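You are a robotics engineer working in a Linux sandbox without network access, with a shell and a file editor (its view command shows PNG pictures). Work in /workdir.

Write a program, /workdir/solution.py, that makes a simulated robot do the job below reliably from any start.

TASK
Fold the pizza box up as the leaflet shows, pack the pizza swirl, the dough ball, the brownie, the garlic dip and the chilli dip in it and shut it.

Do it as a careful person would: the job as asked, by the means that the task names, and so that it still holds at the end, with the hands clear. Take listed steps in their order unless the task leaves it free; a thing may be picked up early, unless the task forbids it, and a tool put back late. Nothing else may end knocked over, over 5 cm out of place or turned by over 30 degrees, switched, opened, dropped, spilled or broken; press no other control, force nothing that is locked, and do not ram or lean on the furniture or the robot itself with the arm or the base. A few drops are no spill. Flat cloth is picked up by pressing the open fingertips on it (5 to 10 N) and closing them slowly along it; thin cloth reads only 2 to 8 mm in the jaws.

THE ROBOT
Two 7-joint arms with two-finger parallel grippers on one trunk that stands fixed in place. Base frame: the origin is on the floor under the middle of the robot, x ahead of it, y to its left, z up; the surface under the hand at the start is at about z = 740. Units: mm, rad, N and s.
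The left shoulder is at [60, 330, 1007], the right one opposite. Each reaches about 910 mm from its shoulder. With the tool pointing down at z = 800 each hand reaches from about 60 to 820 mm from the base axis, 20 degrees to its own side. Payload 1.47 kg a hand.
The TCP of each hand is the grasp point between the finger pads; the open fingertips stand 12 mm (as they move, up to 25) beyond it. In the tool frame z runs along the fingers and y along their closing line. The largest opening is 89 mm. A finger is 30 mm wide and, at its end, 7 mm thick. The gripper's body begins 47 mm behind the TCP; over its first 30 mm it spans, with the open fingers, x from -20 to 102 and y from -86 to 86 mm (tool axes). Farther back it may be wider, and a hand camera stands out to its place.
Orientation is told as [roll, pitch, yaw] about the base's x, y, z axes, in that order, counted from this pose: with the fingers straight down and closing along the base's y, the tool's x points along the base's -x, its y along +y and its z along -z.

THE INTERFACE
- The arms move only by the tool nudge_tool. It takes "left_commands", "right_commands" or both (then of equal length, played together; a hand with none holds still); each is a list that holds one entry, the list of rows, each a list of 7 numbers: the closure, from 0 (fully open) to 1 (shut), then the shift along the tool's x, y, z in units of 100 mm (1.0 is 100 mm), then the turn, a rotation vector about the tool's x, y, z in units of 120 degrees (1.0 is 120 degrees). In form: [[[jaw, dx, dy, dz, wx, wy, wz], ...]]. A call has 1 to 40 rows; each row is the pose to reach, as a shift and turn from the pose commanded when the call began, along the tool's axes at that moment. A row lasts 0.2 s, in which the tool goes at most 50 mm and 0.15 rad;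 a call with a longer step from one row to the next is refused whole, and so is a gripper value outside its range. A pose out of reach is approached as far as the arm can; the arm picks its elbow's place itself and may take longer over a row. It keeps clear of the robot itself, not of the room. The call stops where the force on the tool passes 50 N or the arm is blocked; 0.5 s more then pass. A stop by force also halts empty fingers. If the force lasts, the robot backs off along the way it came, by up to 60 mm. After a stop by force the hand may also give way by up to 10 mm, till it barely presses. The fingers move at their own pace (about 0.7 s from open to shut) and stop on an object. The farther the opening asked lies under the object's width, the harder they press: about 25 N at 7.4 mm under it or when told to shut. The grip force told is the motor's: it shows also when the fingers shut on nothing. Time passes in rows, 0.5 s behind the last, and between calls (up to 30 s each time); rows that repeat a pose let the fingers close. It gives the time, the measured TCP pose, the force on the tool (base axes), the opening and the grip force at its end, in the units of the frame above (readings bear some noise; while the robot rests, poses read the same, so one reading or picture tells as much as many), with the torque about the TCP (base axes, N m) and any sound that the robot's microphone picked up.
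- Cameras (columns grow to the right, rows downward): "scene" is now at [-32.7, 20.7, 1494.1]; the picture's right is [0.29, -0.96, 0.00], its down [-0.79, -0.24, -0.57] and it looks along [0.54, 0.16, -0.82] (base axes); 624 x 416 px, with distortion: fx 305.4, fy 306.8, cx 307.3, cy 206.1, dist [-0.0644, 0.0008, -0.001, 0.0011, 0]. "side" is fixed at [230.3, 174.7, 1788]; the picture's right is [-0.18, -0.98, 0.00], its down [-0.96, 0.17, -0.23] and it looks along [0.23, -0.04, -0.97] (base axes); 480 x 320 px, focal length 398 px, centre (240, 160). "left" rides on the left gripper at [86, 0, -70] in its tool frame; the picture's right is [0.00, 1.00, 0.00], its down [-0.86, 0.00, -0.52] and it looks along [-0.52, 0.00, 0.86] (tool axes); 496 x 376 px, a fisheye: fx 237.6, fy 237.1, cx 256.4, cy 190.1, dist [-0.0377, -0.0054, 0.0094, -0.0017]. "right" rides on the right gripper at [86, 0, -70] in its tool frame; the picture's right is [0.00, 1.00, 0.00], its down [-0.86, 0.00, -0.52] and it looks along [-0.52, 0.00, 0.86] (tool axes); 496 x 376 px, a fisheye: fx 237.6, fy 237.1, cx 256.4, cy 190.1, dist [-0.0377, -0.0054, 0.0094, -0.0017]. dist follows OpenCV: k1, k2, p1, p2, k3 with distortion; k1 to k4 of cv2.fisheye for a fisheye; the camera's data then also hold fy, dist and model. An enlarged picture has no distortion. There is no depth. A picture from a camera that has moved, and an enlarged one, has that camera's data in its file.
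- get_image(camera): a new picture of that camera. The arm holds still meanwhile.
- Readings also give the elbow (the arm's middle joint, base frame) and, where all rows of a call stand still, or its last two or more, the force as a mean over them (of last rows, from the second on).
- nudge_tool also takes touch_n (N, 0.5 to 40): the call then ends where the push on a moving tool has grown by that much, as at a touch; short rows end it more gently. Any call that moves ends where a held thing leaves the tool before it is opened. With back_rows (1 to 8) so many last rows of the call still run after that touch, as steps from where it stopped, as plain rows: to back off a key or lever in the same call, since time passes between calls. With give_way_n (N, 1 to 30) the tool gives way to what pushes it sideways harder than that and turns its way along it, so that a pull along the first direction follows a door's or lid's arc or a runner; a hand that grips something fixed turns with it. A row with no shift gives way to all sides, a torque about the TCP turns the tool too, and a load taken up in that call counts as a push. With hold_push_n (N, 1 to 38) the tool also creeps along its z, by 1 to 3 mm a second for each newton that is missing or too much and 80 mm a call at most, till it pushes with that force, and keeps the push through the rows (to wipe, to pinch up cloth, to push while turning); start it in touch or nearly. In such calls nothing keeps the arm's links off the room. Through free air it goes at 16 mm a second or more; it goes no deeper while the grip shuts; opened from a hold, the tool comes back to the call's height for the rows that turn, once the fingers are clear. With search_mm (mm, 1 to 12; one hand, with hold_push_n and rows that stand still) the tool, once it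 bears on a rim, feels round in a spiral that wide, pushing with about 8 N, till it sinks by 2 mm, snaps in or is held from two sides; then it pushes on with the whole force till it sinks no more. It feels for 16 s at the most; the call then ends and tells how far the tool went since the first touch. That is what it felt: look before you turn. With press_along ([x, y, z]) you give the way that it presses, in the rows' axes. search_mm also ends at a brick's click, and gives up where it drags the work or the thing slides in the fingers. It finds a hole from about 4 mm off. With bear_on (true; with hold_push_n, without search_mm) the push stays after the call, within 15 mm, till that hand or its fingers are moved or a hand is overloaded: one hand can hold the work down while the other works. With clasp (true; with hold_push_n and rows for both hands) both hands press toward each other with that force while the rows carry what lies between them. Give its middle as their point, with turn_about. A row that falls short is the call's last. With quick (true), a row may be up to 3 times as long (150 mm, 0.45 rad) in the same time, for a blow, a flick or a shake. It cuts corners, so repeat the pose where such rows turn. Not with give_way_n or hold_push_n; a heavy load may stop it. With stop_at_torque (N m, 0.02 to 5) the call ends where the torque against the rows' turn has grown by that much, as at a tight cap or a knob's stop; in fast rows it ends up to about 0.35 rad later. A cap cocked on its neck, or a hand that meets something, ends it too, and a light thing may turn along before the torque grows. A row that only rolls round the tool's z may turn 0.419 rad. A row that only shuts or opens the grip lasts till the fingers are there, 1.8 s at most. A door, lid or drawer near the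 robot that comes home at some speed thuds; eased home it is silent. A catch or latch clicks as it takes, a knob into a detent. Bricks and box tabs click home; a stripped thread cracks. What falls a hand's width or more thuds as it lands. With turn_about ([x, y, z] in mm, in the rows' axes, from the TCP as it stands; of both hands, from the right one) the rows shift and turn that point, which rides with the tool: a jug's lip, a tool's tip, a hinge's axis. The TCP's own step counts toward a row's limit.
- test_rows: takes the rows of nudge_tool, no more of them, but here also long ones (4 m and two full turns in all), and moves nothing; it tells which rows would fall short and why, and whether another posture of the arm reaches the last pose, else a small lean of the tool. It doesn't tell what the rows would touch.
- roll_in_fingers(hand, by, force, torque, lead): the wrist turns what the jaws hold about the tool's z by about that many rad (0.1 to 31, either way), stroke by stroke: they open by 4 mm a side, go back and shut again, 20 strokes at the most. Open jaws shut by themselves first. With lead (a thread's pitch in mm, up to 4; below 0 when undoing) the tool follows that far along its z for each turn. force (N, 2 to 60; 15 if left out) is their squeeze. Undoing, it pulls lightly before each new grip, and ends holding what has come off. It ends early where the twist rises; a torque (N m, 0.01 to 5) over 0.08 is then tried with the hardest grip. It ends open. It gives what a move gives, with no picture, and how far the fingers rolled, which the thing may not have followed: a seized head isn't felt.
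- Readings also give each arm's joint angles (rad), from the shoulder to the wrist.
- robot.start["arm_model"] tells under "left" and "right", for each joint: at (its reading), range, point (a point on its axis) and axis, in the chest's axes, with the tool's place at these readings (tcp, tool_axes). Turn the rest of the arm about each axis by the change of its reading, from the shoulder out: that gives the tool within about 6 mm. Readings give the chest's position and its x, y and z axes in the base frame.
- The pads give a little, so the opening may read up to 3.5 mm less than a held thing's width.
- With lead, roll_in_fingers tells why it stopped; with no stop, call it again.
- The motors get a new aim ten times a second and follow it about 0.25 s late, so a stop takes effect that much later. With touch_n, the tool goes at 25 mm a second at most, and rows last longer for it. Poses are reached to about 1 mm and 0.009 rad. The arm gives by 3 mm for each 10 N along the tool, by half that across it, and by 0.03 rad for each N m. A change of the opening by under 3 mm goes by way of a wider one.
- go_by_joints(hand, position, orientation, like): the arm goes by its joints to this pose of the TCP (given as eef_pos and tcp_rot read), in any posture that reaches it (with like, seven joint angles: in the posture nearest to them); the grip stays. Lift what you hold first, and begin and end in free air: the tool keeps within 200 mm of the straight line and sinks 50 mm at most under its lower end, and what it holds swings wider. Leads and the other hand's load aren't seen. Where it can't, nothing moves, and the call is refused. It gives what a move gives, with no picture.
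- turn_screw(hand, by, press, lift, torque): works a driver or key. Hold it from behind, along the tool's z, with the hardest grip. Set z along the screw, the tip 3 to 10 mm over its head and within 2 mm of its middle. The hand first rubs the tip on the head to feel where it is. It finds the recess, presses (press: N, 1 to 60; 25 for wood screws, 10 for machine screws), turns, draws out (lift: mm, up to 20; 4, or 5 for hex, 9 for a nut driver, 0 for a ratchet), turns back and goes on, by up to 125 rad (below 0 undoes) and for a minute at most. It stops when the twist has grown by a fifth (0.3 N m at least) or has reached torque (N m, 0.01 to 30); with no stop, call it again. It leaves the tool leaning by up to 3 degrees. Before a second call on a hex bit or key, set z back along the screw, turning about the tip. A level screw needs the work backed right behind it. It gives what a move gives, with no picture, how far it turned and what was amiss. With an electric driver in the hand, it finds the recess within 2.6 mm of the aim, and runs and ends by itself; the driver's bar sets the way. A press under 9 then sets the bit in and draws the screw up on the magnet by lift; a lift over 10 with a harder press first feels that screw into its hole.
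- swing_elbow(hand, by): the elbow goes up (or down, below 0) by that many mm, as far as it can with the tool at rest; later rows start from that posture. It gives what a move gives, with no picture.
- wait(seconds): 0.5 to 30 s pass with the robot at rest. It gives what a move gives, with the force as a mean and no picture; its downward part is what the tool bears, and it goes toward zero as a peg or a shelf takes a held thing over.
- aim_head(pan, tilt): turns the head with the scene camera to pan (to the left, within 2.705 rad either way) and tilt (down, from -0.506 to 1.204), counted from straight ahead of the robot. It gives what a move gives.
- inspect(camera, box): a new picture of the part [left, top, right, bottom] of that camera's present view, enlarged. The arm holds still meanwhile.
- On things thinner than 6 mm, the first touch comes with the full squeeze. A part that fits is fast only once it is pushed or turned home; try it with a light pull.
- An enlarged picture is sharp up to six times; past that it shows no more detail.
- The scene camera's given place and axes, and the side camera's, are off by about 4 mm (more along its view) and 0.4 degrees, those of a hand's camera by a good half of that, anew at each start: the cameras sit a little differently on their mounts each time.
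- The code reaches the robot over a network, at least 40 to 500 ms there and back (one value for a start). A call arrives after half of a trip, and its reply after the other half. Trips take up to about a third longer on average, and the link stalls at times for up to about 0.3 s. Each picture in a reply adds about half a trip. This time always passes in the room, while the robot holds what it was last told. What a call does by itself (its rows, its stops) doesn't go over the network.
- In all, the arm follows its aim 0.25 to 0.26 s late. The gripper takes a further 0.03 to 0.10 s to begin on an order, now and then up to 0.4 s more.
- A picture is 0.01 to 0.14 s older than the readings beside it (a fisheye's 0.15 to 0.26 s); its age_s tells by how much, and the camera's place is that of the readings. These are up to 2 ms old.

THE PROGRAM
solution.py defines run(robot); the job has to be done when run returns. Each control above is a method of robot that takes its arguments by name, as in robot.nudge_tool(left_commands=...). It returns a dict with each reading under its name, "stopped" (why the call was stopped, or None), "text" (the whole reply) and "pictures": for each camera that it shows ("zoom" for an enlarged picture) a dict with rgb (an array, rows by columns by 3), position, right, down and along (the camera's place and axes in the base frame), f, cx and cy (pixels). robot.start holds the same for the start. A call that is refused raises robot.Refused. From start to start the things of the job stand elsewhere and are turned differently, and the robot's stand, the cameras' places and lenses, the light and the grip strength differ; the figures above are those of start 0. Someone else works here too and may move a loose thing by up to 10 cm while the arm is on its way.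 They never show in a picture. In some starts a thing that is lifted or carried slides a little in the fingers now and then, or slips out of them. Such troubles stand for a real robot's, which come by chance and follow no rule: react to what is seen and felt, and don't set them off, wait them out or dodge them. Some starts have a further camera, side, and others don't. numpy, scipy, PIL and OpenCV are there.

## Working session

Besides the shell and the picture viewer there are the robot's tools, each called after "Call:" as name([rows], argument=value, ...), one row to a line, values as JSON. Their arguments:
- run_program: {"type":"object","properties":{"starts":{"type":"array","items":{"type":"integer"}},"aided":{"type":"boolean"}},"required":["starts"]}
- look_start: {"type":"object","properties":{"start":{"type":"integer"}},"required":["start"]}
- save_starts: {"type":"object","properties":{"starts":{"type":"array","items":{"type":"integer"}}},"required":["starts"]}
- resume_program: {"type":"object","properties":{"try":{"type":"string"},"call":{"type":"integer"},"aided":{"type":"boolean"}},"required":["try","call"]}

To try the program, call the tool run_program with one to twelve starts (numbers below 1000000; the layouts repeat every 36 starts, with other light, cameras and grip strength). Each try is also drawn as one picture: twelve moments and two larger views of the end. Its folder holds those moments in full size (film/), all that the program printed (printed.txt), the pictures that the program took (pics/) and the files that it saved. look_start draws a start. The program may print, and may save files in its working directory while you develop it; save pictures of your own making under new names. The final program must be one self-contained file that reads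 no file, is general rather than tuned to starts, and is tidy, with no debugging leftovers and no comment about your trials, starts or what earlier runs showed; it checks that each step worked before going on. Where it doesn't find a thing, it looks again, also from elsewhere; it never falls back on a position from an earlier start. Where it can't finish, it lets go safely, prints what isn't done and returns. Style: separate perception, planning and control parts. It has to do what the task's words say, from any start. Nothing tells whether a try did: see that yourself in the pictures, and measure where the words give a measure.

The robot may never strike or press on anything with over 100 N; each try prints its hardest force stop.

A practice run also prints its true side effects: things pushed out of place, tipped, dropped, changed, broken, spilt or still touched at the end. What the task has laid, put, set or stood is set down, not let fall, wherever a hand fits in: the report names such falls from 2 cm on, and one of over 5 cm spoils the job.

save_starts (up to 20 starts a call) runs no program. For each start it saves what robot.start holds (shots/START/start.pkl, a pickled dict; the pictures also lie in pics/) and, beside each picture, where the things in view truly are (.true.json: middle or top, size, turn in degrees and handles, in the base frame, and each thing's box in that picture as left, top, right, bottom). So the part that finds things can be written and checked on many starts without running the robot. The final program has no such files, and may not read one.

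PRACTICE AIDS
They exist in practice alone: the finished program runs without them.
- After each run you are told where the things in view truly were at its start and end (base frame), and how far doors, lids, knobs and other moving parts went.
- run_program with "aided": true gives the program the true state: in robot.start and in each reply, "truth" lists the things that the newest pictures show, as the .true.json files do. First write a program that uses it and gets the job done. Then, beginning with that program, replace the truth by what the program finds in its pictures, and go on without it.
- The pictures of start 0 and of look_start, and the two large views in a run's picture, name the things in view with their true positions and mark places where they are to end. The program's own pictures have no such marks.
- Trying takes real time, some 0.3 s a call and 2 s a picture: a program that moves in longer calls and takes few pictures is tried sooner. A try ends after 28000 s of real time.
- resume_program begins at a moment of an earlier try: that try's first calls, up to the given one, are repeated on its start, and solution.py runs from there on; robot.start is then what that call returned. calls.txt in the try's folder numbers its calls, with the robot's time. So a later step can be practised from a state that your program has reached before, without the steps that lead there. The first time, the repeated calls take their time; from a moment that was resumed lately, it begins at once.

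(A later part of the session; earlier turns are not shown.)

```bash
cd /workdir; cat src/p4_job.py
```

```text
# =============================================================================================
# The job
# =============================================================================================

Step = namedtuple("Step", "words needs action")

ATTEMPTS = 5


class Job:
    """The steps in the leaflet's order, each checked before the next begins."""

    def __init__(self, robot):
        self.robot = robot
        self.arms = {hand: ArmModel(robot.start, hand) for hand in HANDS}
        self.eyes = Eyes(robot, self.arms)
        self.hands = Hands(robot, self.arms, self.eyes)
        self.attempt, self.holding, self.lifted, self.locked = 0, None, set(), False
        self.sightings, self.packed = {}, []

    def steps(self):
        def folding(crease, *needs):
            return Step(f"fold up the {crease.name}", crease_needs(crease, *needs), partial(self.fold, crease))

        return [
            Step("find the blank", None, self.survey),
            folding(FAR_SIDE, PANELS, 60, 150),
            folding(NEAR_SIDE, PANELS, 50),
            *(Step(f"fold in the {name}", ear_needs(name), partial(self.fold_ear, name)) for name in EARS),
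            Step("fold up the front wall", front_needs(), self.raise_front),
            Step("lock the front wall over the ears", None, self.lock_front),
            Step("get the lid's edge off the table", crease_needs(FLAP, TRAY, 42), self.lift_flap),
            Step("fold up the back wall", crease_needs(BACK_WALL, TRAY, 42), self.fold_back),
            folding(FAR_WING, TRAY, 58),
            folding(FLAP, TRAY, 42),
            folding(NEAR_WING, TRAY, 45),
            *(Step(f"pack the {name}", packing_needs(), partial(self.pack, name)) for name in FOODS),
            Step("shut the lid", packing_needs(), self.shut)]

    def perform(self, step, later):
        """Does a step. After a setback it backs out, looks, and begins the step again."""
        self.hands.misses = 0
        for self.attempt in range(ATTEMPTS):
            try:
                if self.attempt:
                    self.back_out()
                    if self.eyes.room:
                        self.look()
                if step.needs:
                    self.make_room([s.needs for s in (step, *later) if s.needs])
                self.hands.raise_elbows()
                return step.action()
            except Trouble as trouble:
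                if self.attempt == ATTEMPTS - 1:
                    raise
                print(f"Trying again to {step.words}: {trouble}")

    def back_out(self):
        """Sets down what is carried and takes both hands off the work."""
        hands = self.hands
        for hand in HANDS:
            hands.take_aim(hand, loaded=True)
        if hands.carrying:
            hands.set_down()
        hands.raise_elbows()
        for hand in hands.free():
            hands.back_out(hand)
        self.release()

    # ---- Looking ----

    def in_box_frame(self, p):
        """A pose that is given in base axes."""
        frame = self.eyes.frame
        return pose(frame.from_base(p[:3] + TABLE_Z * Z), p[3] - frame.yaw, vec(*p[4:6], 0) @ frame.axes, p[6])

    def survey(self):
        """Finds the blank, then views it with each hand from two opposite sides to calibrate the cameras."""
        eyes = self.eyes
        views = eyes.find_blank()
        for pan in (0.3, -0.3, 0.9):
            if views is None:
                self.robot.aim_head(pan=pan, tilt=0.95)
                views = eyes.find_blank()
        if views is None:
            raise Trouble("no flat pizza box is in sight")
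        x, y = np.clip(eyes.frame.x - 30, 380, 520), np.clip(eyes.frame.y, 50, 220)
        for yaw in (-90, -180, -270):
            self.hands.move(rest=1, **{hand: [self.in_box_frame(pose((x, y + dy, 210), yaw, opening=FULL_OPENING))]
                                       for hand, dy in (("left", 190), ("right", -230))})
            views += [eyes.view(camera) for camera in (HANDS + ("scene",))]
        if not eyes.calibrate(views + eyes.box_views(())):
            raise Trouble("the pictures of the blank do not agree")

    def look(self):
        """Measures where the box is; if that fails, looks again with the hands raised."""
        hands = self.hands
        views = self.eyes.locate(hands.free(), held=bool(hands.pressing))
        if views is None:
            hands.move(rest=1, **{hand: [changed(hands.aimed(hand), height=190)] for hand in hands.free()})
            views = self.eyes.locate()
        if views is None:
            raise Trouble("the box is not where it can be seen")
        return views

    def hover(self, **spots):
        """Brings hands over the free box, and makes sure that it is still there."""
        self.hands.travel(**{hand: changed(spot, height=max(spot[2], 90)) for hand, spot in spots.items()})
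        self.hands.raise_elbows()
        before = self.eyes.frame
        self.look()
        if self.eyes.frame.gap(before) > 25:
            raise Trouble("the box has moved")

    def check_angle(self, name, least, lowest=0):
        seen = self.eyes.angle_range(self.look(), name, lowest)
        print('   angle', name, seen)
        if seen[0] < least:
            raise Trouble(f"the {name} does not stay up")

    # ---- Placing and holding the box ----

    def make_room(self, needs):
        """Slides the box if its place does not suit the first of these needs."""
        eyes, hands = self.eyes, self.hands

        def spare(frame):
            return leeway(eyes.room, self.arms, needs[0], frame.origin[None], frame.yaw, hands.misses)[0]

        if spare(eyes.frame) > -7:
            return
        goal = choose_place(eyes.room, self.arms, needs, eyes.frame, hands.misses)
        print('   place', round(spare(eyes.frame)), vec(goal.x, goal.y, goal.yaw), round(spare(goal)))
        if spare(eyes.frame) > spare(goal) - 6:
            return
        self.release()
        for tolerance in (14, 18, 30):
            if self.locked:
                hands.travel(right=CLEAR_OF_LID)
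                self.hover(left=changed(PULL_GRIP, opening=36))
                hands.pull(goal)
            else:
                self.hover(**DRAG_SPOTS)
                hands.drag(goal)
            eyes.frame = goal
            self.look()
            if eyes.frame.gap(goal) < tolerance and (tolerance > 20 or spare(eyes.frame) > min(0, spare(goal)) - 5):
                return
        raise Trouble("the box does not slide")

    def hold(self, hold, toward=0 * Z, aside=None):
        """Has a hand press the card down, and lean on it `toward` the other hand so that it will not slide."""
        hands = self.hands
        if self.holding is not hold:
            self.release()
            hands.travel(**{OTHER[hold.hand]: hold.aside if aside is None else aside})
            way = lid_arc(range(55, 4, -10)) if hold is LID_BY_LEFT else [changed(hold.spot, shift=25 * Z)]
            self.hover(**{hold.hand: way[0]})
            self.holding, self.eyes.lid_down = hold, hold is LID_BY_LEFT
            hands.move(step=10 if hold is LID_BY_LEFT else 30, **{hold.hand: way})
        hands.hold_down(hold.hand, hold.spot, hold.force * Z - 6 * toward)

    def release(self):
        hands, pressing = self.hands, list(self.hands.pressing)
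        if self.eyes.lid_down:
            hands.travel(right=CLEAR_OF_LID)
        hands.let_go(*pressing)
        if self.eyes.lid_down:
            hands.move(step=6, left=lid_arc(range(8, 57, 8)))
        elif pressing:
            hands.move(**{hand: [changed(hands.aimed(hand), height=95)] for hand in pressing})
        self.holding, self.eyes.lid_down = None, False

    # ---- Folding ----

    def lift(self, crease, angles=(8, 20, 34, 48)):
        """Holds the card and gets a panel's edge off the table, pressing harder after each slip."""
        eyes = self.eyes
        self.hold(crease.hold, crease.out)
        if crease.name in self.lifted:
            self.look()
            self.hands.travel(**{crease.hand: crease.beside(12, 25)})
            return
        self.hands.travel(**{crease.hand: crease.beside(8, 90, 6)})
        self.look()
        overhangs = eyes.room.inland(eyes.frame.to_base(crease.hinge + crease.length * crease.out)) < 0
        eyes.mark({crease.name: 20})
        reached = self.hands.lift_edge(crease, angles, 13 + min(self.attempt, 3), overhangs)
        if reached is None or reached >= angles[-2]:
            self.lifted.add(crease.name)
        if reached != angles[-1]:
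            raise Trouble(f"the {crease.name}'s edge is not on the pad")

    def check_lifted(self, crease, name, least):
        """Looks whether a fold has taken; if not, the panel counts as flat again."""
        self.lifted.discard(crease.name)
        self.check_angle(name, least)

    def fold(self, crease):
        self.lift(crease)
        resistance = self.hands.bend_over(crease, crease.over + min(3 * self.attempt, 6))
        self.eyes.mark({crease.name: 0.66 * crease.over - 10})
        print('   resistance', round(resistance, 1))
        self.check_lifted(crease, crease.name, crease.least)

    def fold_ear(self, name):
        hands, hand = self.hands, OTHER[EARS[name].hand]
        down, inward, out = ear_path(name)
        self.hold(EARS[name])
        hands.travel(85, **{hand: down[0]})
        hands.move(step=25, **{hand: down[1:]})
        hands.move(step=8, rest=2, **{hand: inward})
        hands.wait(5)
        print('   resistance', round(np.linalg.norm(hands.force(hand, mean=True)), 1))
        hands.move(step=15, **{hand: out})
        self.eyes.mark({name: 88})
        self.check_angle(name, -12, lowest=-50)

    def raise_front(self):
        hands = self.hands
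        self.lift(INNER_WALL, (8, 20, 34, 46, 57))
        under, up, away = front_raise_path()
        hands.move(step=8, left=under)
        self.eyes.mark({"front wall": 42, "wall top": 10, "inner wall": 14})
        hands.move(step=8, rest=2, left=up)
        hands.move(step=12, left=away)
        self.check_lifted(INNER_WALL, "front wall", 20)

    def lock_front(self):
        """The left hand rolls the inner wall over and keeps it there; the right presses the tabs into their slots."""
        hands = self.hands
        catch, roll = front_roll_path()
        self.hold(TRAY_BY_RIGHT, 0.5 * Y)
        hands.travel(75, left=catch[0])
        hands.move(step=8, rest=1, left=catch[1:])
        hands.move(step=4, left=roll)
        for _ in range(4):
            hands.move(step=3, rest=6, left=FRONT_SQUEEZING)
            if hands.opening("left") < 12:
                break
        else:
            raise Trouble("the inner wall does not go down")
        hands.move(step=4, left=[ROUND_FRONT_WALL])
        self.release()
        hands.travel(right=changed(ON_FRONT_WALL, shift=12 * Z))
        hands.hold_down("right", ON_FRONT_WALL, 34 * Z)
        for drop in (6, 11, 16):
            print('   seat', drop, hands.measured('right')[:3].round(1), hands.force('right').round(1), hands.force('left').round(1), hands.opening('left'), hands.clicks)
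            if hands.clicks < 2:
                hands.move(step=2, rest=3, left=[changed(ROUND_FRONT_WALL, shift=-drop * Z)])
                hands.press("right", 34 * Z)
        hands.let_go("right")
        hands.move(right=[changed(ON_FRONT_WALL, height=75), changed(ON_FRONT_WALL, (-20, -60, 130))])
        hands.move(step=15, left=[changed(ROUND_FRONT_WALL, opening=40), changed(ROUND_FRONT_WALL, height=90, opening=40)])
        hands.move(left=[pose((0, 190, 130), -180, opening=60)])
        if hands.clicks < 2:
            raise Trouble("the tabs did not click into their slots")
        self.eyes.mark({"front wall": 90, "wall top": 86, "inner wall": 94, "far side": 89, "near side": 89,
                        "far front ear": 90, "near front ear": 90}, firm=True)
        self.check_angle("front wall", 76)
        self.locked = True

    def lift_flap(self):
        """Bends the flap up a little, so that a pad gets under the lid."""
        self.lift(FLAP)

    def fold_back(self):
        """Raises the back wall by the lid, and lays it back as far as it will go."""
        hands, eyes, crease = self.hands, self.eyes, BACK_WALL
        self.hold(crease.hold, aside=CLEAR_OF_LID)
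        hands.travel(right=FLAP.beside(12, 90))
        self.look()
        hands.move(step=25, right=[FLAP.beside(12, 25)])
        hands.move(step=8, right=[FLAP.beside(9, 5), FLAP.beside(-5, 5), FLAP.beside(-10, 12), crease.behind(12)])
        eyes.mark({"back wall": 22, "lid": 7})
        hands.move(step=16, rest=10, right=crease.sweep(16, crease.over))
        hands.move(step=20, right=crease.sweep(crease.over, 22) + [changed(crease.behind(22), shift=-45 * Y)])
        self.check_angle("back wall", 10)

    # ---- Packing ----

    def notice(self, views, around, radius):
        """Notes the foods that these pictures show near a base-frame point, and gives their names."""
        found = {name: find_food(views, self.eyes.tints, name, around, radius) for name in FOODS if name not in self.packed}
        self.sightings.update({name: sighting for name, sighting in found.items() if sighting})
        return [name for name in found if found[name]]

    def grasp_for(self, name):
        frame = self.eyes.frame
        obstacles = [(s.point, FOODS[n].length / 2) for n, s in self.sightings.items() if n != name]
        obstacles += [(point, 5) for point in frame.to_base(TRAY_WALLS)]
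        return choose_grasp(name, self.sightings[name], self.arms["left"].shoulder, obstacles, self.eyes.room.wall)

    def over_food(self, name, grasp, height):
        return self.in_box_frame(gripping((*self.sightings[name].point[:2], height), grasp.yaw, grasp.tilt, grasp.width + 20))

    def search_food(self, name):
        """Looks for a food from above, from one place after the other."""
        eyes = self.eyes
        for x, y in ((430, eyes.room.wall - 200), (600, eyes.room.wall - 200), (eyes.frame.x - 50, eyes.frame.y)):
            self.hands.travel(left=self.in_box_frame(pose((x, y, 190), -180, opening=FULL_OPENING)))
            self.hands.wait(0.5)
            if name in self.notice([eyes.view("left"), eyes.view("scene")], vec(x + 60, y + 60), 280):
                return
        raise Trouble(f"the {name} is not to be seen")

    def spot_food(self, name):
        """Brings the left hand over a food, till a picture from there shows it where it was expected."""
        for _ in range(4):
            if name not in self.sightings:
                self.search_food(name)
            self.hands.travel(left=self.over_food(name, self.grasp_for(name), 100))
            self.hands.wait(0.5)
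            view, expected = self.eyes.view("left"), self.sightings.pop(name).point
            self.notice([view], expected, 130)
            sighting = find_food([view], self.eyes.tints, name, expected, 30)
            if sighting:
                self.sightings[name] = sighting
                return view
        raise Trouble(f"the {name} is not where it was seen")

    def pick(self, name, view):
        """Feels for the ground beside a food and grips it just above that."""
        hands, grasp = self.hands, self.grasp_for(name)
        hands.travel(left=self.over_food(name, grasp, 48))
        hands.move(step=4, touch=2.5, left=[self.over_food(name, grasp, -2)])
        ground = hands.measured("left")[2] - 15 * sin(abs(grasp.tilt))
        print('   pick', name, self.sightings[name], grasp, round(ground, 1))
        sighting = find_food([view], self.eyes.tints, name, self.sightings[name].point, 10, ground)
        if ground > BOARD + 9 or sighting is None:
            raise Trouble(f"the fingers came down on the {name}")
        self.sightings[name] = sighting
        grip = self.over_food(name, grasp, hands.measured("left")[2] + 5)
        hands.move(left=[grip])
        hands.move(step=5, rest=4, left=[changed(grip, opening=grasp.width - 5.5)])
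        print('     grip', hands.opening('left'), hands.reading["left_finger_force"], hands.force('left').round(1))
        if hands.reading["left_finger_force"] < 3:
            raise Trouble(f"the {name} is not between the fingers")
        hands.carrying = True
        return grasp

    def lies_well(self, name):
        return fits_in_box(name, *self.eyes.frame.from_base(self.sightings[name].point)[:2], self.contents())

    def contents(self):
        return {name: self.eyes.frame.from_base(self.sightings[name].point)[:2] for name in self.packed}

    def pack(self, name):
        hands, eyes = self.hands, self.eyes
        self.release()
        view = self.spot_food(name)
        if not self.lies_well(name):
            grasp = self.pick(name, view)
            grip, contents = hands.aimed("left"), self.contents()
            hands.move(step=10, left=[changed(grip, shift=15 * Z)])
            hands.move(step=25, left=[changed(grip, height=CARRY_HEIGHT)])
            slot = gripping((*choose_slot(name, contents), CARRY_HEIGHT), -180, grasp.tilt, grip[6])
            hands.move(step=25, left=[slot])
            before = eyes.frame
            self.look()
            self.sightings.update({n: self.sightings[n]._replace(point=eyes.frame.to_base(before.from_base(self.sightings[n].point)))
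                                   for n in self.packed})
            hands.move(step=25, left=[slot])
            hands.move(step=12, left=[changed(slot, height=42)])
            hands.set_down()
            hands.travel(left=pose((-50, 0, 130), -180, opening=FULL_OPENING))
            self.look()
            del self.sightings[name]
            sighting = find_food([eyes.view("left")], eyes.tints, name, eyes.frame.origin, 95, CARD)
            print('     in box', sighting and (eyes.frame.from_base(sighting.point).round(), round(sighting.score, 2)))
            if sighting is None:
                raise Trouble(f"the {name} does not show in the box")
            self.sightings[name] = sighting
            if not self.lies_well(name):
                raise Trouble(f"the {name} lies in the lid's way")
        self.packed.append(name)

    # ---- Shutting ----

    def shut(self):
        """The right hand brings the lid over; the left steadies the box, tucks the flap in and presses the lid home."""
        hands, eyes = self.hands, self.eyes
        hands.travel(250 if "lid" in self.lifted else 90, left=pose((0, 135, 90), -180, (0, 45)))
        views = self.look()
        start = 66 if "lid" in self.lifted else max(eyes.angle_range(views, "back wall", highest=80)[0] - 4, 8)
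        hands.move(step=15, left=[BEFORE_FRONT_WALL, changed(BEFORE_FRONT_WALL, (0, 102.5, 38))])
        hands.travel(170, right=changed(under_lid(start), shift=-45 * Y + 10 * Z))
        self.lifted.add("lid")
        eyes.mark({"back wall": 50, "lid": 50})
        hands.move(step=15, right=[under_lid(a) for a in np.linspace(start, 90, 10)])
        hands.move(step=10, rest=1, right=LID_LOWERING)
        hands.move(step=15, left=[BEFORE_FRONT_WALL, pose((0, 150, 125), -180, (0, 50), 30)])
        hands.move(step=15, left=[changed(on_flap(25, 62, 23, 50), shift=(0, 12, 12))])
        hands.move(step=4, left=FLAP_TUCKING + LID_PRESSING[:2])
        hands.move(step=4, left=LID_PRESSING[2:])
        hands.move(step=3, touch=6, left=[on_lid_end(48, 52, 12)])
        height = hands.measured("left", pad=1)[2]
        print('   press', height, hands.force('left').round(1))
        hands.move(step=15, right=OFF_LID)
        hands.move(step=10, left=[on_lid_end(80, 52, 12), on_lid_end(110, 52, 12)])
        hands.move(left=[pose((0, 190, 150), -180, opening=FULL_OPENING)])
        if height > SHUT_HEIGHT + 4:
            raise Trouble("the lid does not go down")
        hands.wait(3)
        eyes.mark({"back wall": 88, "lid": 93, "flap": 87, "far wing": 95, "near wing": 95})
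        views = self.look()
        print('   shut', eyes.angle_range(views, "lid", highest=100), eyes.angle_range(views, "flap", highest=100))
        if eyes.angle_range(views, "lid", highest=100)[0] < 84:
            raise Trouble("the lid does not stay down")


def run(robot):
    job = Job(robot)
    steps = job.steps()
    for i, step in enumerate(steps):
        try:
            job.perform(step, steps[i + 1:])
        except (Trouble, robot.Refused) as trouble:
            print(f"Could not {step.words}: {trouble}")
            print("Not done: " + "; ".join(s.words for s in steps[i:]))
            with suppress(Trouble, robot.Refused):
                job.back_out()
            return
    print("The box is folded, packed and shut.")
```

Call:
run_program(starts=[2,12,18,5,15,34,25,21,13,26,7,28], aided=true)

```text
start 2: the program ran to its end; ended at 763 s after 446 calls; force stops 0; side effects: none; picture: runs/067_start2/film.png
truly, at the start (base frame, mm): pizza box middle [477.0, 122.0, 741.0], turned -178.0 degrees; pizza swirl middle [456.0, 439.0, 761.0], turned 77.0 degrees; pizza box inside top [477.0, 121.0, 743.0], turned -178.0 degrees; dough ball middle [549.0, 418.0, 764.0], turned 117.0 degrees; brownie middle [642.0, 397.0, 760.0], turned 85.0 degrees; garlic dip middle [519.0, 504.0, 762.0], turned -103.0 degrees; chilli dip middle [613.0, 483.0, 762.0], turned -83.0 degrees; pizza box back wall middle [481.0, -1.0, 741.0], turned to -0.0 degrees (shut 90.0, open 0.0); pizza box right back ear middle [363.0, -4.0, 741.0], turned to 0.0 degrees (shut 90.0, open 0.0); pizza box lid middle [484.0, -119.0, 741.0], turned to 0.0 degrees (shut 90.0, open 0.0); pizza box left back ear middle [599.0, 3.0, 741.0], turned to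 0.0 degrees (shut 90.0, open 0.0); pizza box right side middle [359.0, 119.0, 741.0], turned to 0.0 degrees (shut 90.0, open 0.0); pizza box right lid wing middle [377.0, -126.0, 741.0], turned to 0.0 degrees (shut 90.0, open 0.0); pizza box left side middle [595.0, 126.0, 741.0], turned to 0.0 degrees (shut 90.0, open 0.0); pizza box left lid wing middle [592.0, -119.0, 741.0], turned to 0.0 degrees (shut 90.0, open 0.0); white serving board middle [558.0, 457.0, 745.0], turned -103.0 degrees
truly, at the end (base frame, mm): pizza box middle [534.0, 164.0, 741.0], turned 172.0 degrees; pizza swirl middle [561.0, 124.0, 754.0], turned 54.0 degrees; pizza box inside top [534.0, 163.0, 743.0], turned 172.0 degrees; dough ball middle [493.0, 134.0, 757.0], turned 99.0 degrees; brownie middle [541.0, 195.0, 753.0], turned 81.0 degrees; garlic dip middle [487.0, 203.0, 755.0], turned -132.0 degrees; chilli dip middle [589.0, 191.0, 755.0], turned -106.0 degrees; pizza box wall top middle [547.0, 257.0, 795.0], turned to 83.9 degrees (shut 90.0, open 0.0); pizza box front wall middle [548.0, 260.0, 768.0], turned to 89.5 degrees (shut 90.0, open 0.0); pizza box inner wall middle [547.0, 253.0, 769.0], turned to 95.3 degrees (shut 90.0, open 0.0); pizza box lid flap middle [546.0, 249.0, 766.0], turned to 85.5 degrees (shut 90.0, open 0.0); pizza box left front ear middle [609.0, 248.0, 768.0], turned to 89.6 degrees (shut 90.0, open 0.0); pizza box right front ear middle [485.0, 266.0, 768.0], turned to 89.6 degrees (shut 90.0, open 0.0); pizza box back wall middle [520.0, 68.0, 768.0], turned to 87.8 degrees (shut 90.0, open 0.0); white serving board middle [558.0, 457.0, 745.0], turned -103.0 degrees; pizza box left back ear middle [583.0, 63.0, 768.0], turned to 89.7 degrees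 (shut 90.0, open 0.0)
truly, parts that move: pizza box back wall turns from 90 (shut) to 0 (open) degrees: -0 at the start, -0.1 to 90.5 on the way, 87.8 at the end; pizza box right back ear turns from 90 (shut) to 0 (open) degrees: 0 at the start, -53.6 to 159.4 on the way, 89.4 at the end; pizza box lid turns from 90 (shut) to 0 (open) degrees: 0 at the start, -0.2 to 94.3 on the way, 94.3 at the end; pizza box left back ear turns from 90 (shut) to 0 (open) degrees: 0 at the start, -68.1 to 154 on the way, 89.7 at the end; pizza box right side turns from 90 (shut) to 0 (open) degrees: 0 at the start, 0 to 153.4 on the way, 88.9 at the end; pizza box right lid wing turns from 90 (shut) to 0 (open) degrees: 0 at the start, 0 to 147.4 on the way, 87.2 at the end; pizza box left side turns from 90 (shut) to 0 (open) degrees: 0 at the start, 0 to 158.1 on the way, 89.6 at the end; pizza box left lid wing turns from 90 (shut) to 0 (open) degrees: 0 at the start, 0 to 163.8 on the way, 94.6 at the end
END t=762 Fs=90 Ns=89 Ffe=90 Nfe=90 Fbe=90 Nbe=89 f1=90 f2=84 f3=95 k1=88 k2=94 k3=86 Fw=95 Nw=87

start 12: the program ran to its end; ended at 822 s after 471 calls; force stops 0; side effects: none; picture: runs/067_start12/film.png
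truly, at the start (base frame, mm): pizza box middle [509.0, 207.0, 741.0], turned 144.0 degrees; pizza swirl middle [439.0, 454.0, 761.0], turned 101.0 degrees; pizza box inside top [508.0, 205.0, 743.0], turned 144.0 degrees; dough ball middle [532.0, 472.0, 764.0], turned 141.0 degrees; brownie middle [625.0, 490.0, 760.0], turned 109.0 degrees; garlic dip middle [470.0, 539.0, 762.0], turned -79.0 degrees; chilli dip middle [564.0, 558.0, 762.0], turned -59.0 degrees; pizza box lid middle [367.0, 11.0, 741.0], turned to -0.0 degrees (shut 90.0, open 0.0); pizza box back wall middle [437.0, 107.0, 741.0], turned to -0.0 degrees (shut 90.0, open 0.0); pizza box left lid wing middle [452.0, -55.0, 741.0], turned to 0.0 degrees (shut 90.0, open 0.0); pizza box right lid wing middle [278.0, 72.0, 741.0], turned to 0.0 degrees (shut 90.0, open 0.0); pizza box right front ear middle [486.0, 375.0, 741.0], turned to -0.0 degrees (shut 90.0, open 0.0); pizza box left back ear middle [532.0, 38.0, 741.0], turned to 0.0 degrees (shut 90.0, open 0.0); pizza box lid flap middle [300.0, -80.0, 741.0], turned to 0.0 degrees (shut 90.0, open 0.0); pizza box right back ear middle [342.0, 177.0, 741.0], turned to 0.0 degrees (shut 90.0, open 0.0); pizza box right side middle [414.0, 276.0, 741.0], turned to 0.0 degrees (shut 90.0, open 0.0)
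truly, at the end (base frame, mm): pizza box middle [470.0, 190.0, 741.0], turned 169.0 degrees; pizza swirl middle [496.0, 148.0, 754.0], turned 72.0 degrees; pizza box inside top [469.0, 189.0, 743.0], turned 169.0 degrees; dough ball middle [429.0, 161.0, 757.0], turned 113.0 degrees; brownie middle [477.0, 221.0, 753.0], turned 79.0 degrees; garlic dip middle [424.0, 233.0, 755.0], turned -116.0 degrees; chilli dip middle [528.0, 213.0, 755.0], turned -93.0 degrees; pizza box wall top middle [487.0, 282.0, 795.0], turned to 82.2 degrees (shut 90.0, open 0.0); pizza box front wall middle [488.0, 286.0, 768.0], turned to 89.5 degrees (shut 90.0, open 0.0); pizza box inner wall middle [486.0, 279.0, 769.0], turned to 97.0 degrees (shut 90.0, open 0.0); pizza box lid flap middle [486.0, 274.0, 766.0], turned to 85.5 degrees (shut 90.0, open 0.0); pizza box left front ear middle [548.0, 271.0, 768.0], turned to 89.6 degrees (shut 90.0, open 0.0); pizza box right front ear middle [426.0, 294.0, 768.0], turned to 89.6 degrees (shut 90.0, open 0.0); pizza box back wall middle [452.0, 94.0, 768.0], turned to 87.8 degrees (shut 90.0, open 0.0); pizza box right back ear middle [391.0, 110.0, 768.0], turned to 89.8 degrees (shut 90.0, open 0.0); pizza box left back ear middle [514.0, 87.0, 768.0], turned to 89.7 degrees (shut 90.0, open 0.0)
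truly, parts that move: pizza box lid turns from 90 (shut) to 0 (open) degrees: -0 at the start, -0.2 to 94.3 on the way, 94.3 at the end; pizza box back wall turns from 90 (shut) to 0 (open) degrees: -0 at the start, -0.1 to 90.5 on the way, 87.8 at the end; pizza box left lid wing turns from 90 (shut) to 0 (open) degrees: 0 at the start, 0 to 163.7 on the way, 94.4 at the end; pizza box right lid wing turns from 90 (shut) to 0 (open) degrees: 0 at the start, 0 to 151.7 on the way, 88.9 at the end; pizza box right front ear turns from 90 (shut) to 0 (open) degrees: -0 at the start, -57.9 to 150.4 on the way, 89.6 at the end; pizza box left back ear turns from 90 (shut) to 0 (open) degrees: 0 at the start, -68.2 to 151.3 on the way, 89.7 at the end; pizza box lid flap turns from 90 (shut) to 0 (open) degrees: 0 at the start, 0 to 113 on the way, 85.5 at the end; pizza box right back ear turns from 90 (shut) to 0 (open) degrees: 0 at the start, -57.9 to 155.9 on the way, 89.8 at the end
pack the brownie: the fingers came down on the brownie
END t=821 Fs=90 Ns=89 Ffe=90 Nfe=90 Fbe=90 Nbe=90 f1=90 f2=82 f3=97 k1=88 k2=94 k3=86 Fw=94 Nw=89

start 18: the program ran to its end; ended at 818 s after 465 calls; force stops 0; side effects: none; picture: runs/067_start18/film.png
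truly, at the start (base frame, mm): pizza box middle [477.0, 170.0, 741.0], turned -172.0 degrees; pizza swirl middle [798.0, 500.0, 761.0], turned -96.0 degrees; pizza box inside top [477.0, 169.0, 743.0], turned -172.0 degrees; dough ball middle [704.0, 510.0, 764.0], turned -56.0 degrees; brownie middle [609.0, 521.0, 760.0], turned -88.0 degrees; garlic dip middle [743.0, 427.0, 762.0], turned 84.0 degrees; chilli dip middle [647.0, 438.0, 762.0], turned 104.0 degrees; pizza box back wall middle [494.0, 48.0, 741.0], turned to -0.0 degrees (shut 90.0, open 0.0); pizza box right back ear middle [377.0, 33.0, 741.0], turned to 0.0 degrees (shut 90.0, open 0.0); pizza box lid middle [510.0, -69.0, 741.0], turned to 0.0 degrees (shut 90.0, open 0.0); pizza box right side middle [360.0, 154.0, 741.0], turned to 0.0 degrees (shut 90.0, open 0.0); pizza box right lid wing middle [403.0, -87.0, 741.0], turned to 0.0 degrees (shut 90.0, open 0.0); pizza box left back ear middle [611.0, 65.0, 741.0], turned to 0.0 degrees (shut 90.0, open 0.0); pizza box left lid wing middle [617.0, -58.0, 741.0], turned to 0.0 degrees (shut 90.0, open 0.0); pizza box left side middle [594.0, 186.0, 741.0], turned to 0.0 degrees (shut 90.0, open 0.0); pizza box right front ear middle [344.0, 276.0, 741.0], turned to -0.0 degrees (shut 90.0, open 0.0)
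truly, at the end (base frame, mm): pizza box middle [472.0, 163.0, 741.0], turned 174.0 degrees; pizza swirl middle [500.0, 124.0, 754.0], turned -116.0 degrees; pizza box inside top [472.0, 161.0, 743.0], turned 174.0 degrees; dough ball middle [434.0, 131.0, 757.0], turned -79.0 degrees; brownie middle [477.0, 196.0, 753.0], turned -7.0 degrees; garlic dip middle [424.0, 202.0, 755.0], turned 69.0 degrees; chilli dip middle [528.0, 190.0, 755.0], turned 86.0 degrees; pizza box wall top middle [482.0, 256.0, 795.0], turned to 85.4 degrees (shut 90.0, open 0.0); pizza box front wall middle [483.0, 259.0, 768.0], turned to 89.5 degrees (shut 90.0, open 0.0); pizza box inner wall middle [482.0, 252.0, 769.0], turned to 93.8 degrees (shut 90.0, open 0.0); pizza box lid flap middle [482.0, 247.0, 766.0], turned to 85.5 degrees (shut 90.0, open 0.0); pizza box left front ear middle [544.0, 249.0, 768.0], turned to 89.6 degrees (shut 90.0, open 0.0); pizza box right front ear middle [421.0, 263.0, 768.0], turned to 89.6 degrees (shut 90.0, open 0.0); pizza box back wall middle [461.0, 66.0, 768.0], turned to 87.8 degrees (shut 90.0, open 0.0); pizza box left back ear middle [524.0, 63.0, 768.0], turned to 89.7 degrees (shut 90.0, open 0.0); pizza box right back ear middle [400.0, 77.0, 768.0], turned to 89.7 degrees (shut 90.0, open 0.0)
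truly, parts that move: pizza box back wall turns from 90 (shut) to 0 (open) degrees: -0 at the start, -0.1 to 90.5 on the way, 87.8 at the end; pizza box right back ear turns from 90 (shut) to 0 (open) degrees: 0 at the start, -53 to 154.8 on the way, 89.7 at the end; pizza box lid turns from 90 (shut) to 0 (open) degrees: 0 at the start, -0.2 to 94.3 on the way, 94.3 at the end; pizza box right side turns from 90 (shut) to 0 (open) degrees: 0 at the start, -0.1 to 153.1 on the way, 89 at the end; pizza box right lid wing turns from 90 (shut) to 0 (open) degrees: 0 at the start, 0 to 153.1 on the way, 89.6 at the end; pizza box left back ear turns from 90 (shut) to 0 (open) degrees: 0 at the start, -66.2 to 156.5 on the way, 89.7 at the end; pizza box left lid wing turns from 90 (shut) to 0 (open) degrees: 0 at the start, 0 to 165.3 on the way, 95 at the end; pizza box left side turns from 90 (shut) to 0 (open) degrees: 0 at the start, 0 to 157.3 on the way, 89.6 at the end
END t=817 Fs=90 Ns=89 Ffe=90 Nfe=90 Fbe=90 Nbe=90 f1=90 f2=85 f3=94 k1=88 k2=94 k3=86 Fw=95 Nw=90

start 5: the program ran to its end; ended at 920 s after 577 calls; force stops 0; side effects: none; picture: runs/067_start5/film.png
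truly, at the start (base frame, mm): pizza box middle [372.0, 111.0, 741.0], turned -160.0 degrees; pizza swirl middle [406.0, 377.0, 761.0], turned 97.0 degrees; pizza box inside top [373.0, 109.0, 743.0], turned -160.0 degrees; dough ball middle [500.0, 388.0, 764.0], turned 137.0 degrees; brownie middle [595.0, 398.0, 760.0], turned 105.0 degrees; garlic dip middle [444.0, 460.0, 762.0], turned -83.0 degrees; chilli dip middle [539.0, 471.0, 762.0], turned -63.0 degrees; pizza box inner wall middle [311.0, 283.0, 741.0], turned to -0.0 degrees (shut 90.0, open 0.0); pizza box wall top middle [321.0, 255.0, 741.0], turned to -0.0 degrees (shut 90.0, open 0.0); pizza box front wall middle [331.0, 227.0, 741.0], turned to -0.0 degrees (shut 90.0, open 0.0); pizza box back wall middle [414.0, -5.0, 741.0], turned to -0.0 degrees (shut 90.0, open 0.0); pizza box right front ear middle [220.0, 187.0, 741.0], turned to -0.0 degrees (shut 90.0, open 0.0); pizza box right side middle [261.0, 71.0, 741.0], turned to 0.0 degrees (shut 90.0, open 0.0); pizza box left side middle [483.0, 151.0, 741.0], turned to 0.0 degrees (shut 90.0, open 0.0); pizza box right back ear middle [302.0, -44.0, 741.0], turned to 0.0 degrees (shut 90.0, open 0.0); pizza box left back ear middle [524.0, 35.0, 741.0], turned to 0.0 degrees (shut 90.0, open 0.0)
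truly, at the end (base frame, mm): pizza box middle [401.0, 110.0, 741.0], turned 169.0 degrees; pizza swirl middle [426.0, 67.0, 754.0], turned 77.0 degrees; pizza box inside top [401.0, 109.0, 743.0], turned 169.0 degrees; dough ball middle [361.0, 83.0, 757.0], turned 118.0 degrees; brownie middle [412.0, 140.0, 753.0], turned 78.0 degrees; garlic dip middle [356.0, 153.0, 755.0], turned -113.0 degrees; chilli dip middle [458.0, 132.0, 755.0], turned -32.0 degrees; pizza box wall top middle [419.0, 202.0, 795.0], turned to 83.8 degrees (shut 90.0, open 0.0); pizza box front wall middle [420.0, 205.0, 768.0], turned to 89.5 degrees (shut 90.0, open 0.0); pizza box inner wall middle [419.0, 198.0, 769.0], turned to 95.5 degrees (shut 90.0, open 0.0); pizza box lid flap middle [418.0, 194.0, 766.0], turned to 85.4 degrees (shut 90.0, open 0.0); pizza box right front ear middle [358.0, 214.0, 768.0], turned to 89.6 degrees (shut 90.0, open 0.0); pizza box left front ear middle [480.0, 189.0, 768.0], turned to 89.6 degrees (shut 90.0, open 0.0); pizza box back wall middle [382.0, 14.0, 768.0], turned to 87.8 degrees (shut 90.0, open 0.0); pizza box right back ear middle [321.0, 31.0, 768.0], turned to 89.7 degrees (shut 90.0, open 0.0); pizza box left back ear middle [444.0, 6.0, 768.0], turned to 89.7 degrees (shut 90.0, open 0.0)
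truly, parts that move: pizza box inner wall turns from 90 (shut) to 0 (open) degrees: -0 at the start, -0 to 119.9 on the way, 95.5 at the end; pizza box wall top turns from 90 (shut) to 0 (open) degrees: -0 at the start, -0 to 84.8 on the way, 83.8 at the end; pizza box front wall turns from 90 (shut) to 0 (open) degrees: -0 at the start, -0.1 to 90.5 on the way, 89.5 at the end; pizza box back wall turns from 90 (shut) to 0 (open) degrees: -0 at the start, -0.1 to 90.5 on the way, 87.8 at the end; pizza box right front ear turns from 90 (shut) to 0 (open) degrees: -0 at the start, -54.9 to 152.3 on the way, 89.6 at the end; pizza box right side turns from 90 (shut) to 0 (open) degrees: 0 at the start, 0 to 153.8 on the way, 88.9 at the end; pizza box left side turns from 90 (shut) to 0 (open) degrees: 0 at the start, 0 to 157.7 on the way, 88.9 at the end; pizza box right back ear turns from 90 (shut) to 0 (open) degrees: 0 at the start, -54.9 to 153 on the way, 89.7 at the end
END t=920 Fs=89 Ns=89 Ffe=90 Nfe=90 Fbe=90 Nbe=90 f1=90 f2=84 f3=96 k1=88 k2=94 k3=85 Fw=96 Nw=88

start 15: the program ran to its end; ended at 1019 s after 534 calls; force stops 0; side effects: none; picture: runs/067_start15/film.png
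truly, at the start (base frame, mm): pizza box middle [418.0, 288.0, 741.0], turned -168.0 degrees; pizza swirl middle [375.0, 543.0, 761.0], turned 92.0 degrees; pizza box inside top [418.0, 286.0, 743.0], turned -168.0 degrees; dough ball middle [470.0, 546.0, 764.0], turned 132.0 degrees; brownie middle [565.0, 548.0, 760.0], turned 100.0 degrees; garlic dip middle [420.0, 622.0, 762.0], turned -88.0 degrees; chilli dip middle [516.0, 625.0, 762.0], turned -68.0 degrees; pizza box lid middle [468.0, 52.0, 741.0], turned to 0.0 degrees (shut 90.0, open 0.0); pizza box lid flap middle [492.0, -59.0, 741.0], turned to 0.0 degrees (shut 90.0, open 0.0); pizza box right lid wing middle [364.0, 26.0, 741.0], turned to 0.0 degrees (shut 90.0, open 0.0); pizza box left lid wing middle [575.0, 71.0, 741.0], turned to 0.0 degrees (shut 90.0, open 0.0); pizza box back wall middle [444.0, 167.0, 741.0], turned to -0.0 degrees (shut 90.0, open 0.0); pizza box right back ear middle [328.0, 143.0, 741.0], turned to 0.0 degrees (shut 90.0, open 0.0); pizza box inner wall middle [380.0, 466.0, 741.0], turned to -0.0 degrees (shut 90.0, open 0.0); pizza box wall top middle [386.0, 438.0, 741.0], turned to -0.0 degrees (shut 90.0, open 0.0); pizza box left back ear middle [559.0, 193.0, 741.0], turned to 0.0 degrees (shut 90.0, open 0.0)
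truly, at the end (base frame, mm): pizza box middle [424.0, 267.0, 741.0], turned 172.0 degrees; pizza swirl middle [455.0, 227.0, 754.0], turned 50.0 degrees; pizza box inside top [424.0, 265.0, 743.0], turned 172.0 degrees; dough ball middle [385.0, 238.0, 757.0], turned 91.0 degrees; brownie middle [425.0, 299.0, 753.0], turned -8.0 degrees; garlic dip middle [379.0, 319.0, 755.0], turned -56.0 degrees; pizza box wall top middle [437.0, 360.0, 795.0], turned to 84.8 degrees (shut 90.0, open 0.0); pizza box front wall middle [438.0, 363.0, 768.0], turned to 89.5 degrees (shut 90.0, open 0.0); pizza box inner wall middle [437.0, 356.0, 769.0], turned to 95.0 degrees (shut 90.0, open 0.0); pizza box lid flap middle [436.0, 352.0, 767.0], turned to 85.2 degrees (shut 90.0, open 0.0); pizza box right front ear middle [375.0, 368.0, 768.0], turned to 89.6 degrees (shut 90.0, open 0.0); pizza box left front ear middle [499.0, 351.0, 768.0], turned to 89.6 degrees (shut 90.0, open 0.0); pizza box back wall middle [410.0, 170.0, 768.0], turned to 87.7 degrees (shut 90.0, open 0.0); pizza box right back ear middle [349.0, 183.0, 768.0], turned to 89.7 degrees (shut 90.0, open 0.0); pizza box left back ear middle [473.0, 166.0, 768.0], turned to 89.7 degrees (shut 90.0, open 0.0); white serving board middle [469.0, 586.0, 745.0], turned -88.0 degrees
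truly, parts that move: pizza box lid turns from 90 (shut) to 0 (open) degrees: 0 at the start, -0.2 to 94 on the way, 94 at the end; pizza box lid flap turns from 90 (shut) to 0 (open) degrees: 0 at the start, 0 to 100.1 on the way, 85.2 at the end; pizza box right lid wing turns from 90 (shut) to 0 (open) degrees: 0 at the start, 0 to 147.5 on the way, 88 at the end; pizza box left lid wing turns from 90 (shut) to 0 (open) degrees: 0 at the start, 0 to 163.7 on the way, 95.3 at the end; pizza box back wall turns from 90 (shut) to 0 (open) degrees: -0 at the start, -0.1 to 90.5 on the way, 87.7 at the end; pizza box right back ear turns from 90 (shut) to 0 (open) degrees: 0 at the start, -51.1 to 153.1 on the way, 89.7 at the end; pizza box inner wall turns from 90 (shut) to 0 (open) degrees: -0 at the start, -0 to 109.7 on the way, 95 at the end; pizza box wall top turns from 90 (shut) to 0 (open) degrees: -0 at the start, -0 to 84.8 on the way, 84.8 at the end
pack the dough ball: it has slipped out of the fingers
pack the brownie: it has slipped out of the fingers
shut the lid: stopped in row 5 (left hand): the arm was blocked (forearm on something outside)
END t=1018 Fs=89 Ns=89 Ffe=90 Nfe=90 Fbe=90 Nbe=90 f1=90 f2=85 f3=95 k1=88 k2=94 k3=85 Fw=95 Nw=88

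start 34: the program ran to its end; ended at 717 s after 396 calls; force stops 0; side effects: yellow cloth was pushed out of place; picture: runs/067_start34/film.png
truly, at the start (base frame, mm): pizza box middle [552.0, 252.0, 741.0], turned 155.0 degrees; pizza swirl middle [553.0, 646.0, 761.0], turned -87.0 degrees; pizza box inside top [551.0, 250.0, 743.0], turned 155.0 degrees; dough ball middle [458.0, 641.0, 764.0], turned -47.0 degrees; brownie middle [363.0, 637.0, 760.0], turned -79.0 degrees; garlic dip middle [510.0, 566.0, 762.0], turned 93.0 degrees; chilli dip middle [414.0, 561.0, 762.0], turned 113.0 degrees; pizza box lid middle [451.0, 32.0, 741.0], turned to 0.0 degrees (shut 90.0, open 0.0); white serving board middle [460.0, 601.0, 745.0], turned 93.0 degrees; pizza box right front ear middle [495.0, 412.0, 741.0], turned to -0.0 degrees (shut 90.0, open 0.0); pizza box left lid wing middle [548.0, -16.0, 741.0], turned to 0.0 degrees (shut 90.0, open 0.0); pizza box lid flap middle [404.0, -71.0, 741.0], turned to 0.0 degrees (shut 90.0, open 0.0); pizza box right lid wing middle [352.0, 74.0, 741.0], turned to 0.0 degrees (shut 90.0, open 0.0); pizza box back wall middle [500.0, 139.0, 741.0], turned to -0.0 degrees (shut 90.0, open 0.0); pizza box left back ear middle [608.0, 91.0, 741.0], turned to 0.0 degrees (shut 90.0, open 0.0); pizza box right side middle [444.0, 301.0, 741.0], turned to 0.0 degrees (shut 90.0, open 0.0)
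truly, at the end (base frame, mm): pizza box middle [643.0, 21.0, 741.0], turned -180.0 degrees; pizza swirl middle [644.0, 196.0, 751.0], turned -29.0 degrees; pizza box inside top [643.0, 19.0, 743.0], turned -180.0 degrees; dough ball middle [458.0, 641.0, 764.0], turned -47.0 degrees; brownie middle [363.0, 637.0, 760.0], turned -79.0 degrees; garlic dip middle [510.0, 566.0, 762.0], turned 93.0 degrees; chilli dip middle [414.0, 561.0, 762.0], turned 113.0 degrees; pizza box wall top middle [642.0, 114.0, 795.0], turned to 89.7 degrees (shut 90.0, open 0.0); pizza box front wall middle [642.0, 117.0, 768.0], turned to 89.5 degrees (shut 90.0, open 0.0); pizza box inner wall middle [642.0, 110.0, 768.0], turned to 89.5 degrees (shut 90.0, open 0.0); pizza box left front ear middle [704.0, 114.0, 768.0], turned to 89.6 degrees (shut 90.0, open 0.0); pizza box right front ear middle [580.0, 114.0, 768.0], turned to 89.6 degrees (shut 90.0, open 0.0); pizza box right lid wing middle [556.0, -202.0, 822.0], turned to 87.7 degrees (shut 90.0, open 0.0); yellow cloth middle [460.0, -222.0, 757.0]; pizza box left side middle [734.0, 21.0, 768.0], turned to 90.2 degrees (shut 90.0, open 0.0); pizza box right side middle [551.0, 20.0, 768.0], turned to 90.1 degrees (shut 90.0, open 0.0)
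truly, parts that move: pizza box lid turns from 90 (shut) to 0 (open) degrees: 0 at the start, -0.3 to 21.3 on the way, 3.6 at the end; pizza box right front ear turns from 90 (shut) to 0 (open) degrees: -0 at the start, -59.1 to 148.2 on the way, 89.6 at the end; pizza box left lid wing turns from 90 (shut) to 0 (open) degrees: 0 at the start, 0 to 164.4 on the way, 95.8 at the end; pizza box lid flap turns from 90 (shut) to 0 (open) degrees: 0 at the start, 0 to 97.6 on the way, 51.4 at the end; pizza box right lid wing turns from 90 (shut) to 0 (open) degrees: 0 at the start, 0 to 149.7 on the way, 87.7 at the end; pizza box back wall turns from 90 (shut) to 0 (open) degrees: -0 at the start, -0.2 to 22.5 on the way, 22.5 at the end; pizza box left back ear turns from 90 (shut) to 0 (open) degrees: 0 at the start, -67.6 to 156.1 on the way, 91.4 at the end; pizza box right side turns from 90 (shut) to 0 (open) degrees: 0 at the start, -1.6 to 155.2 on the way, 90.1 at the end
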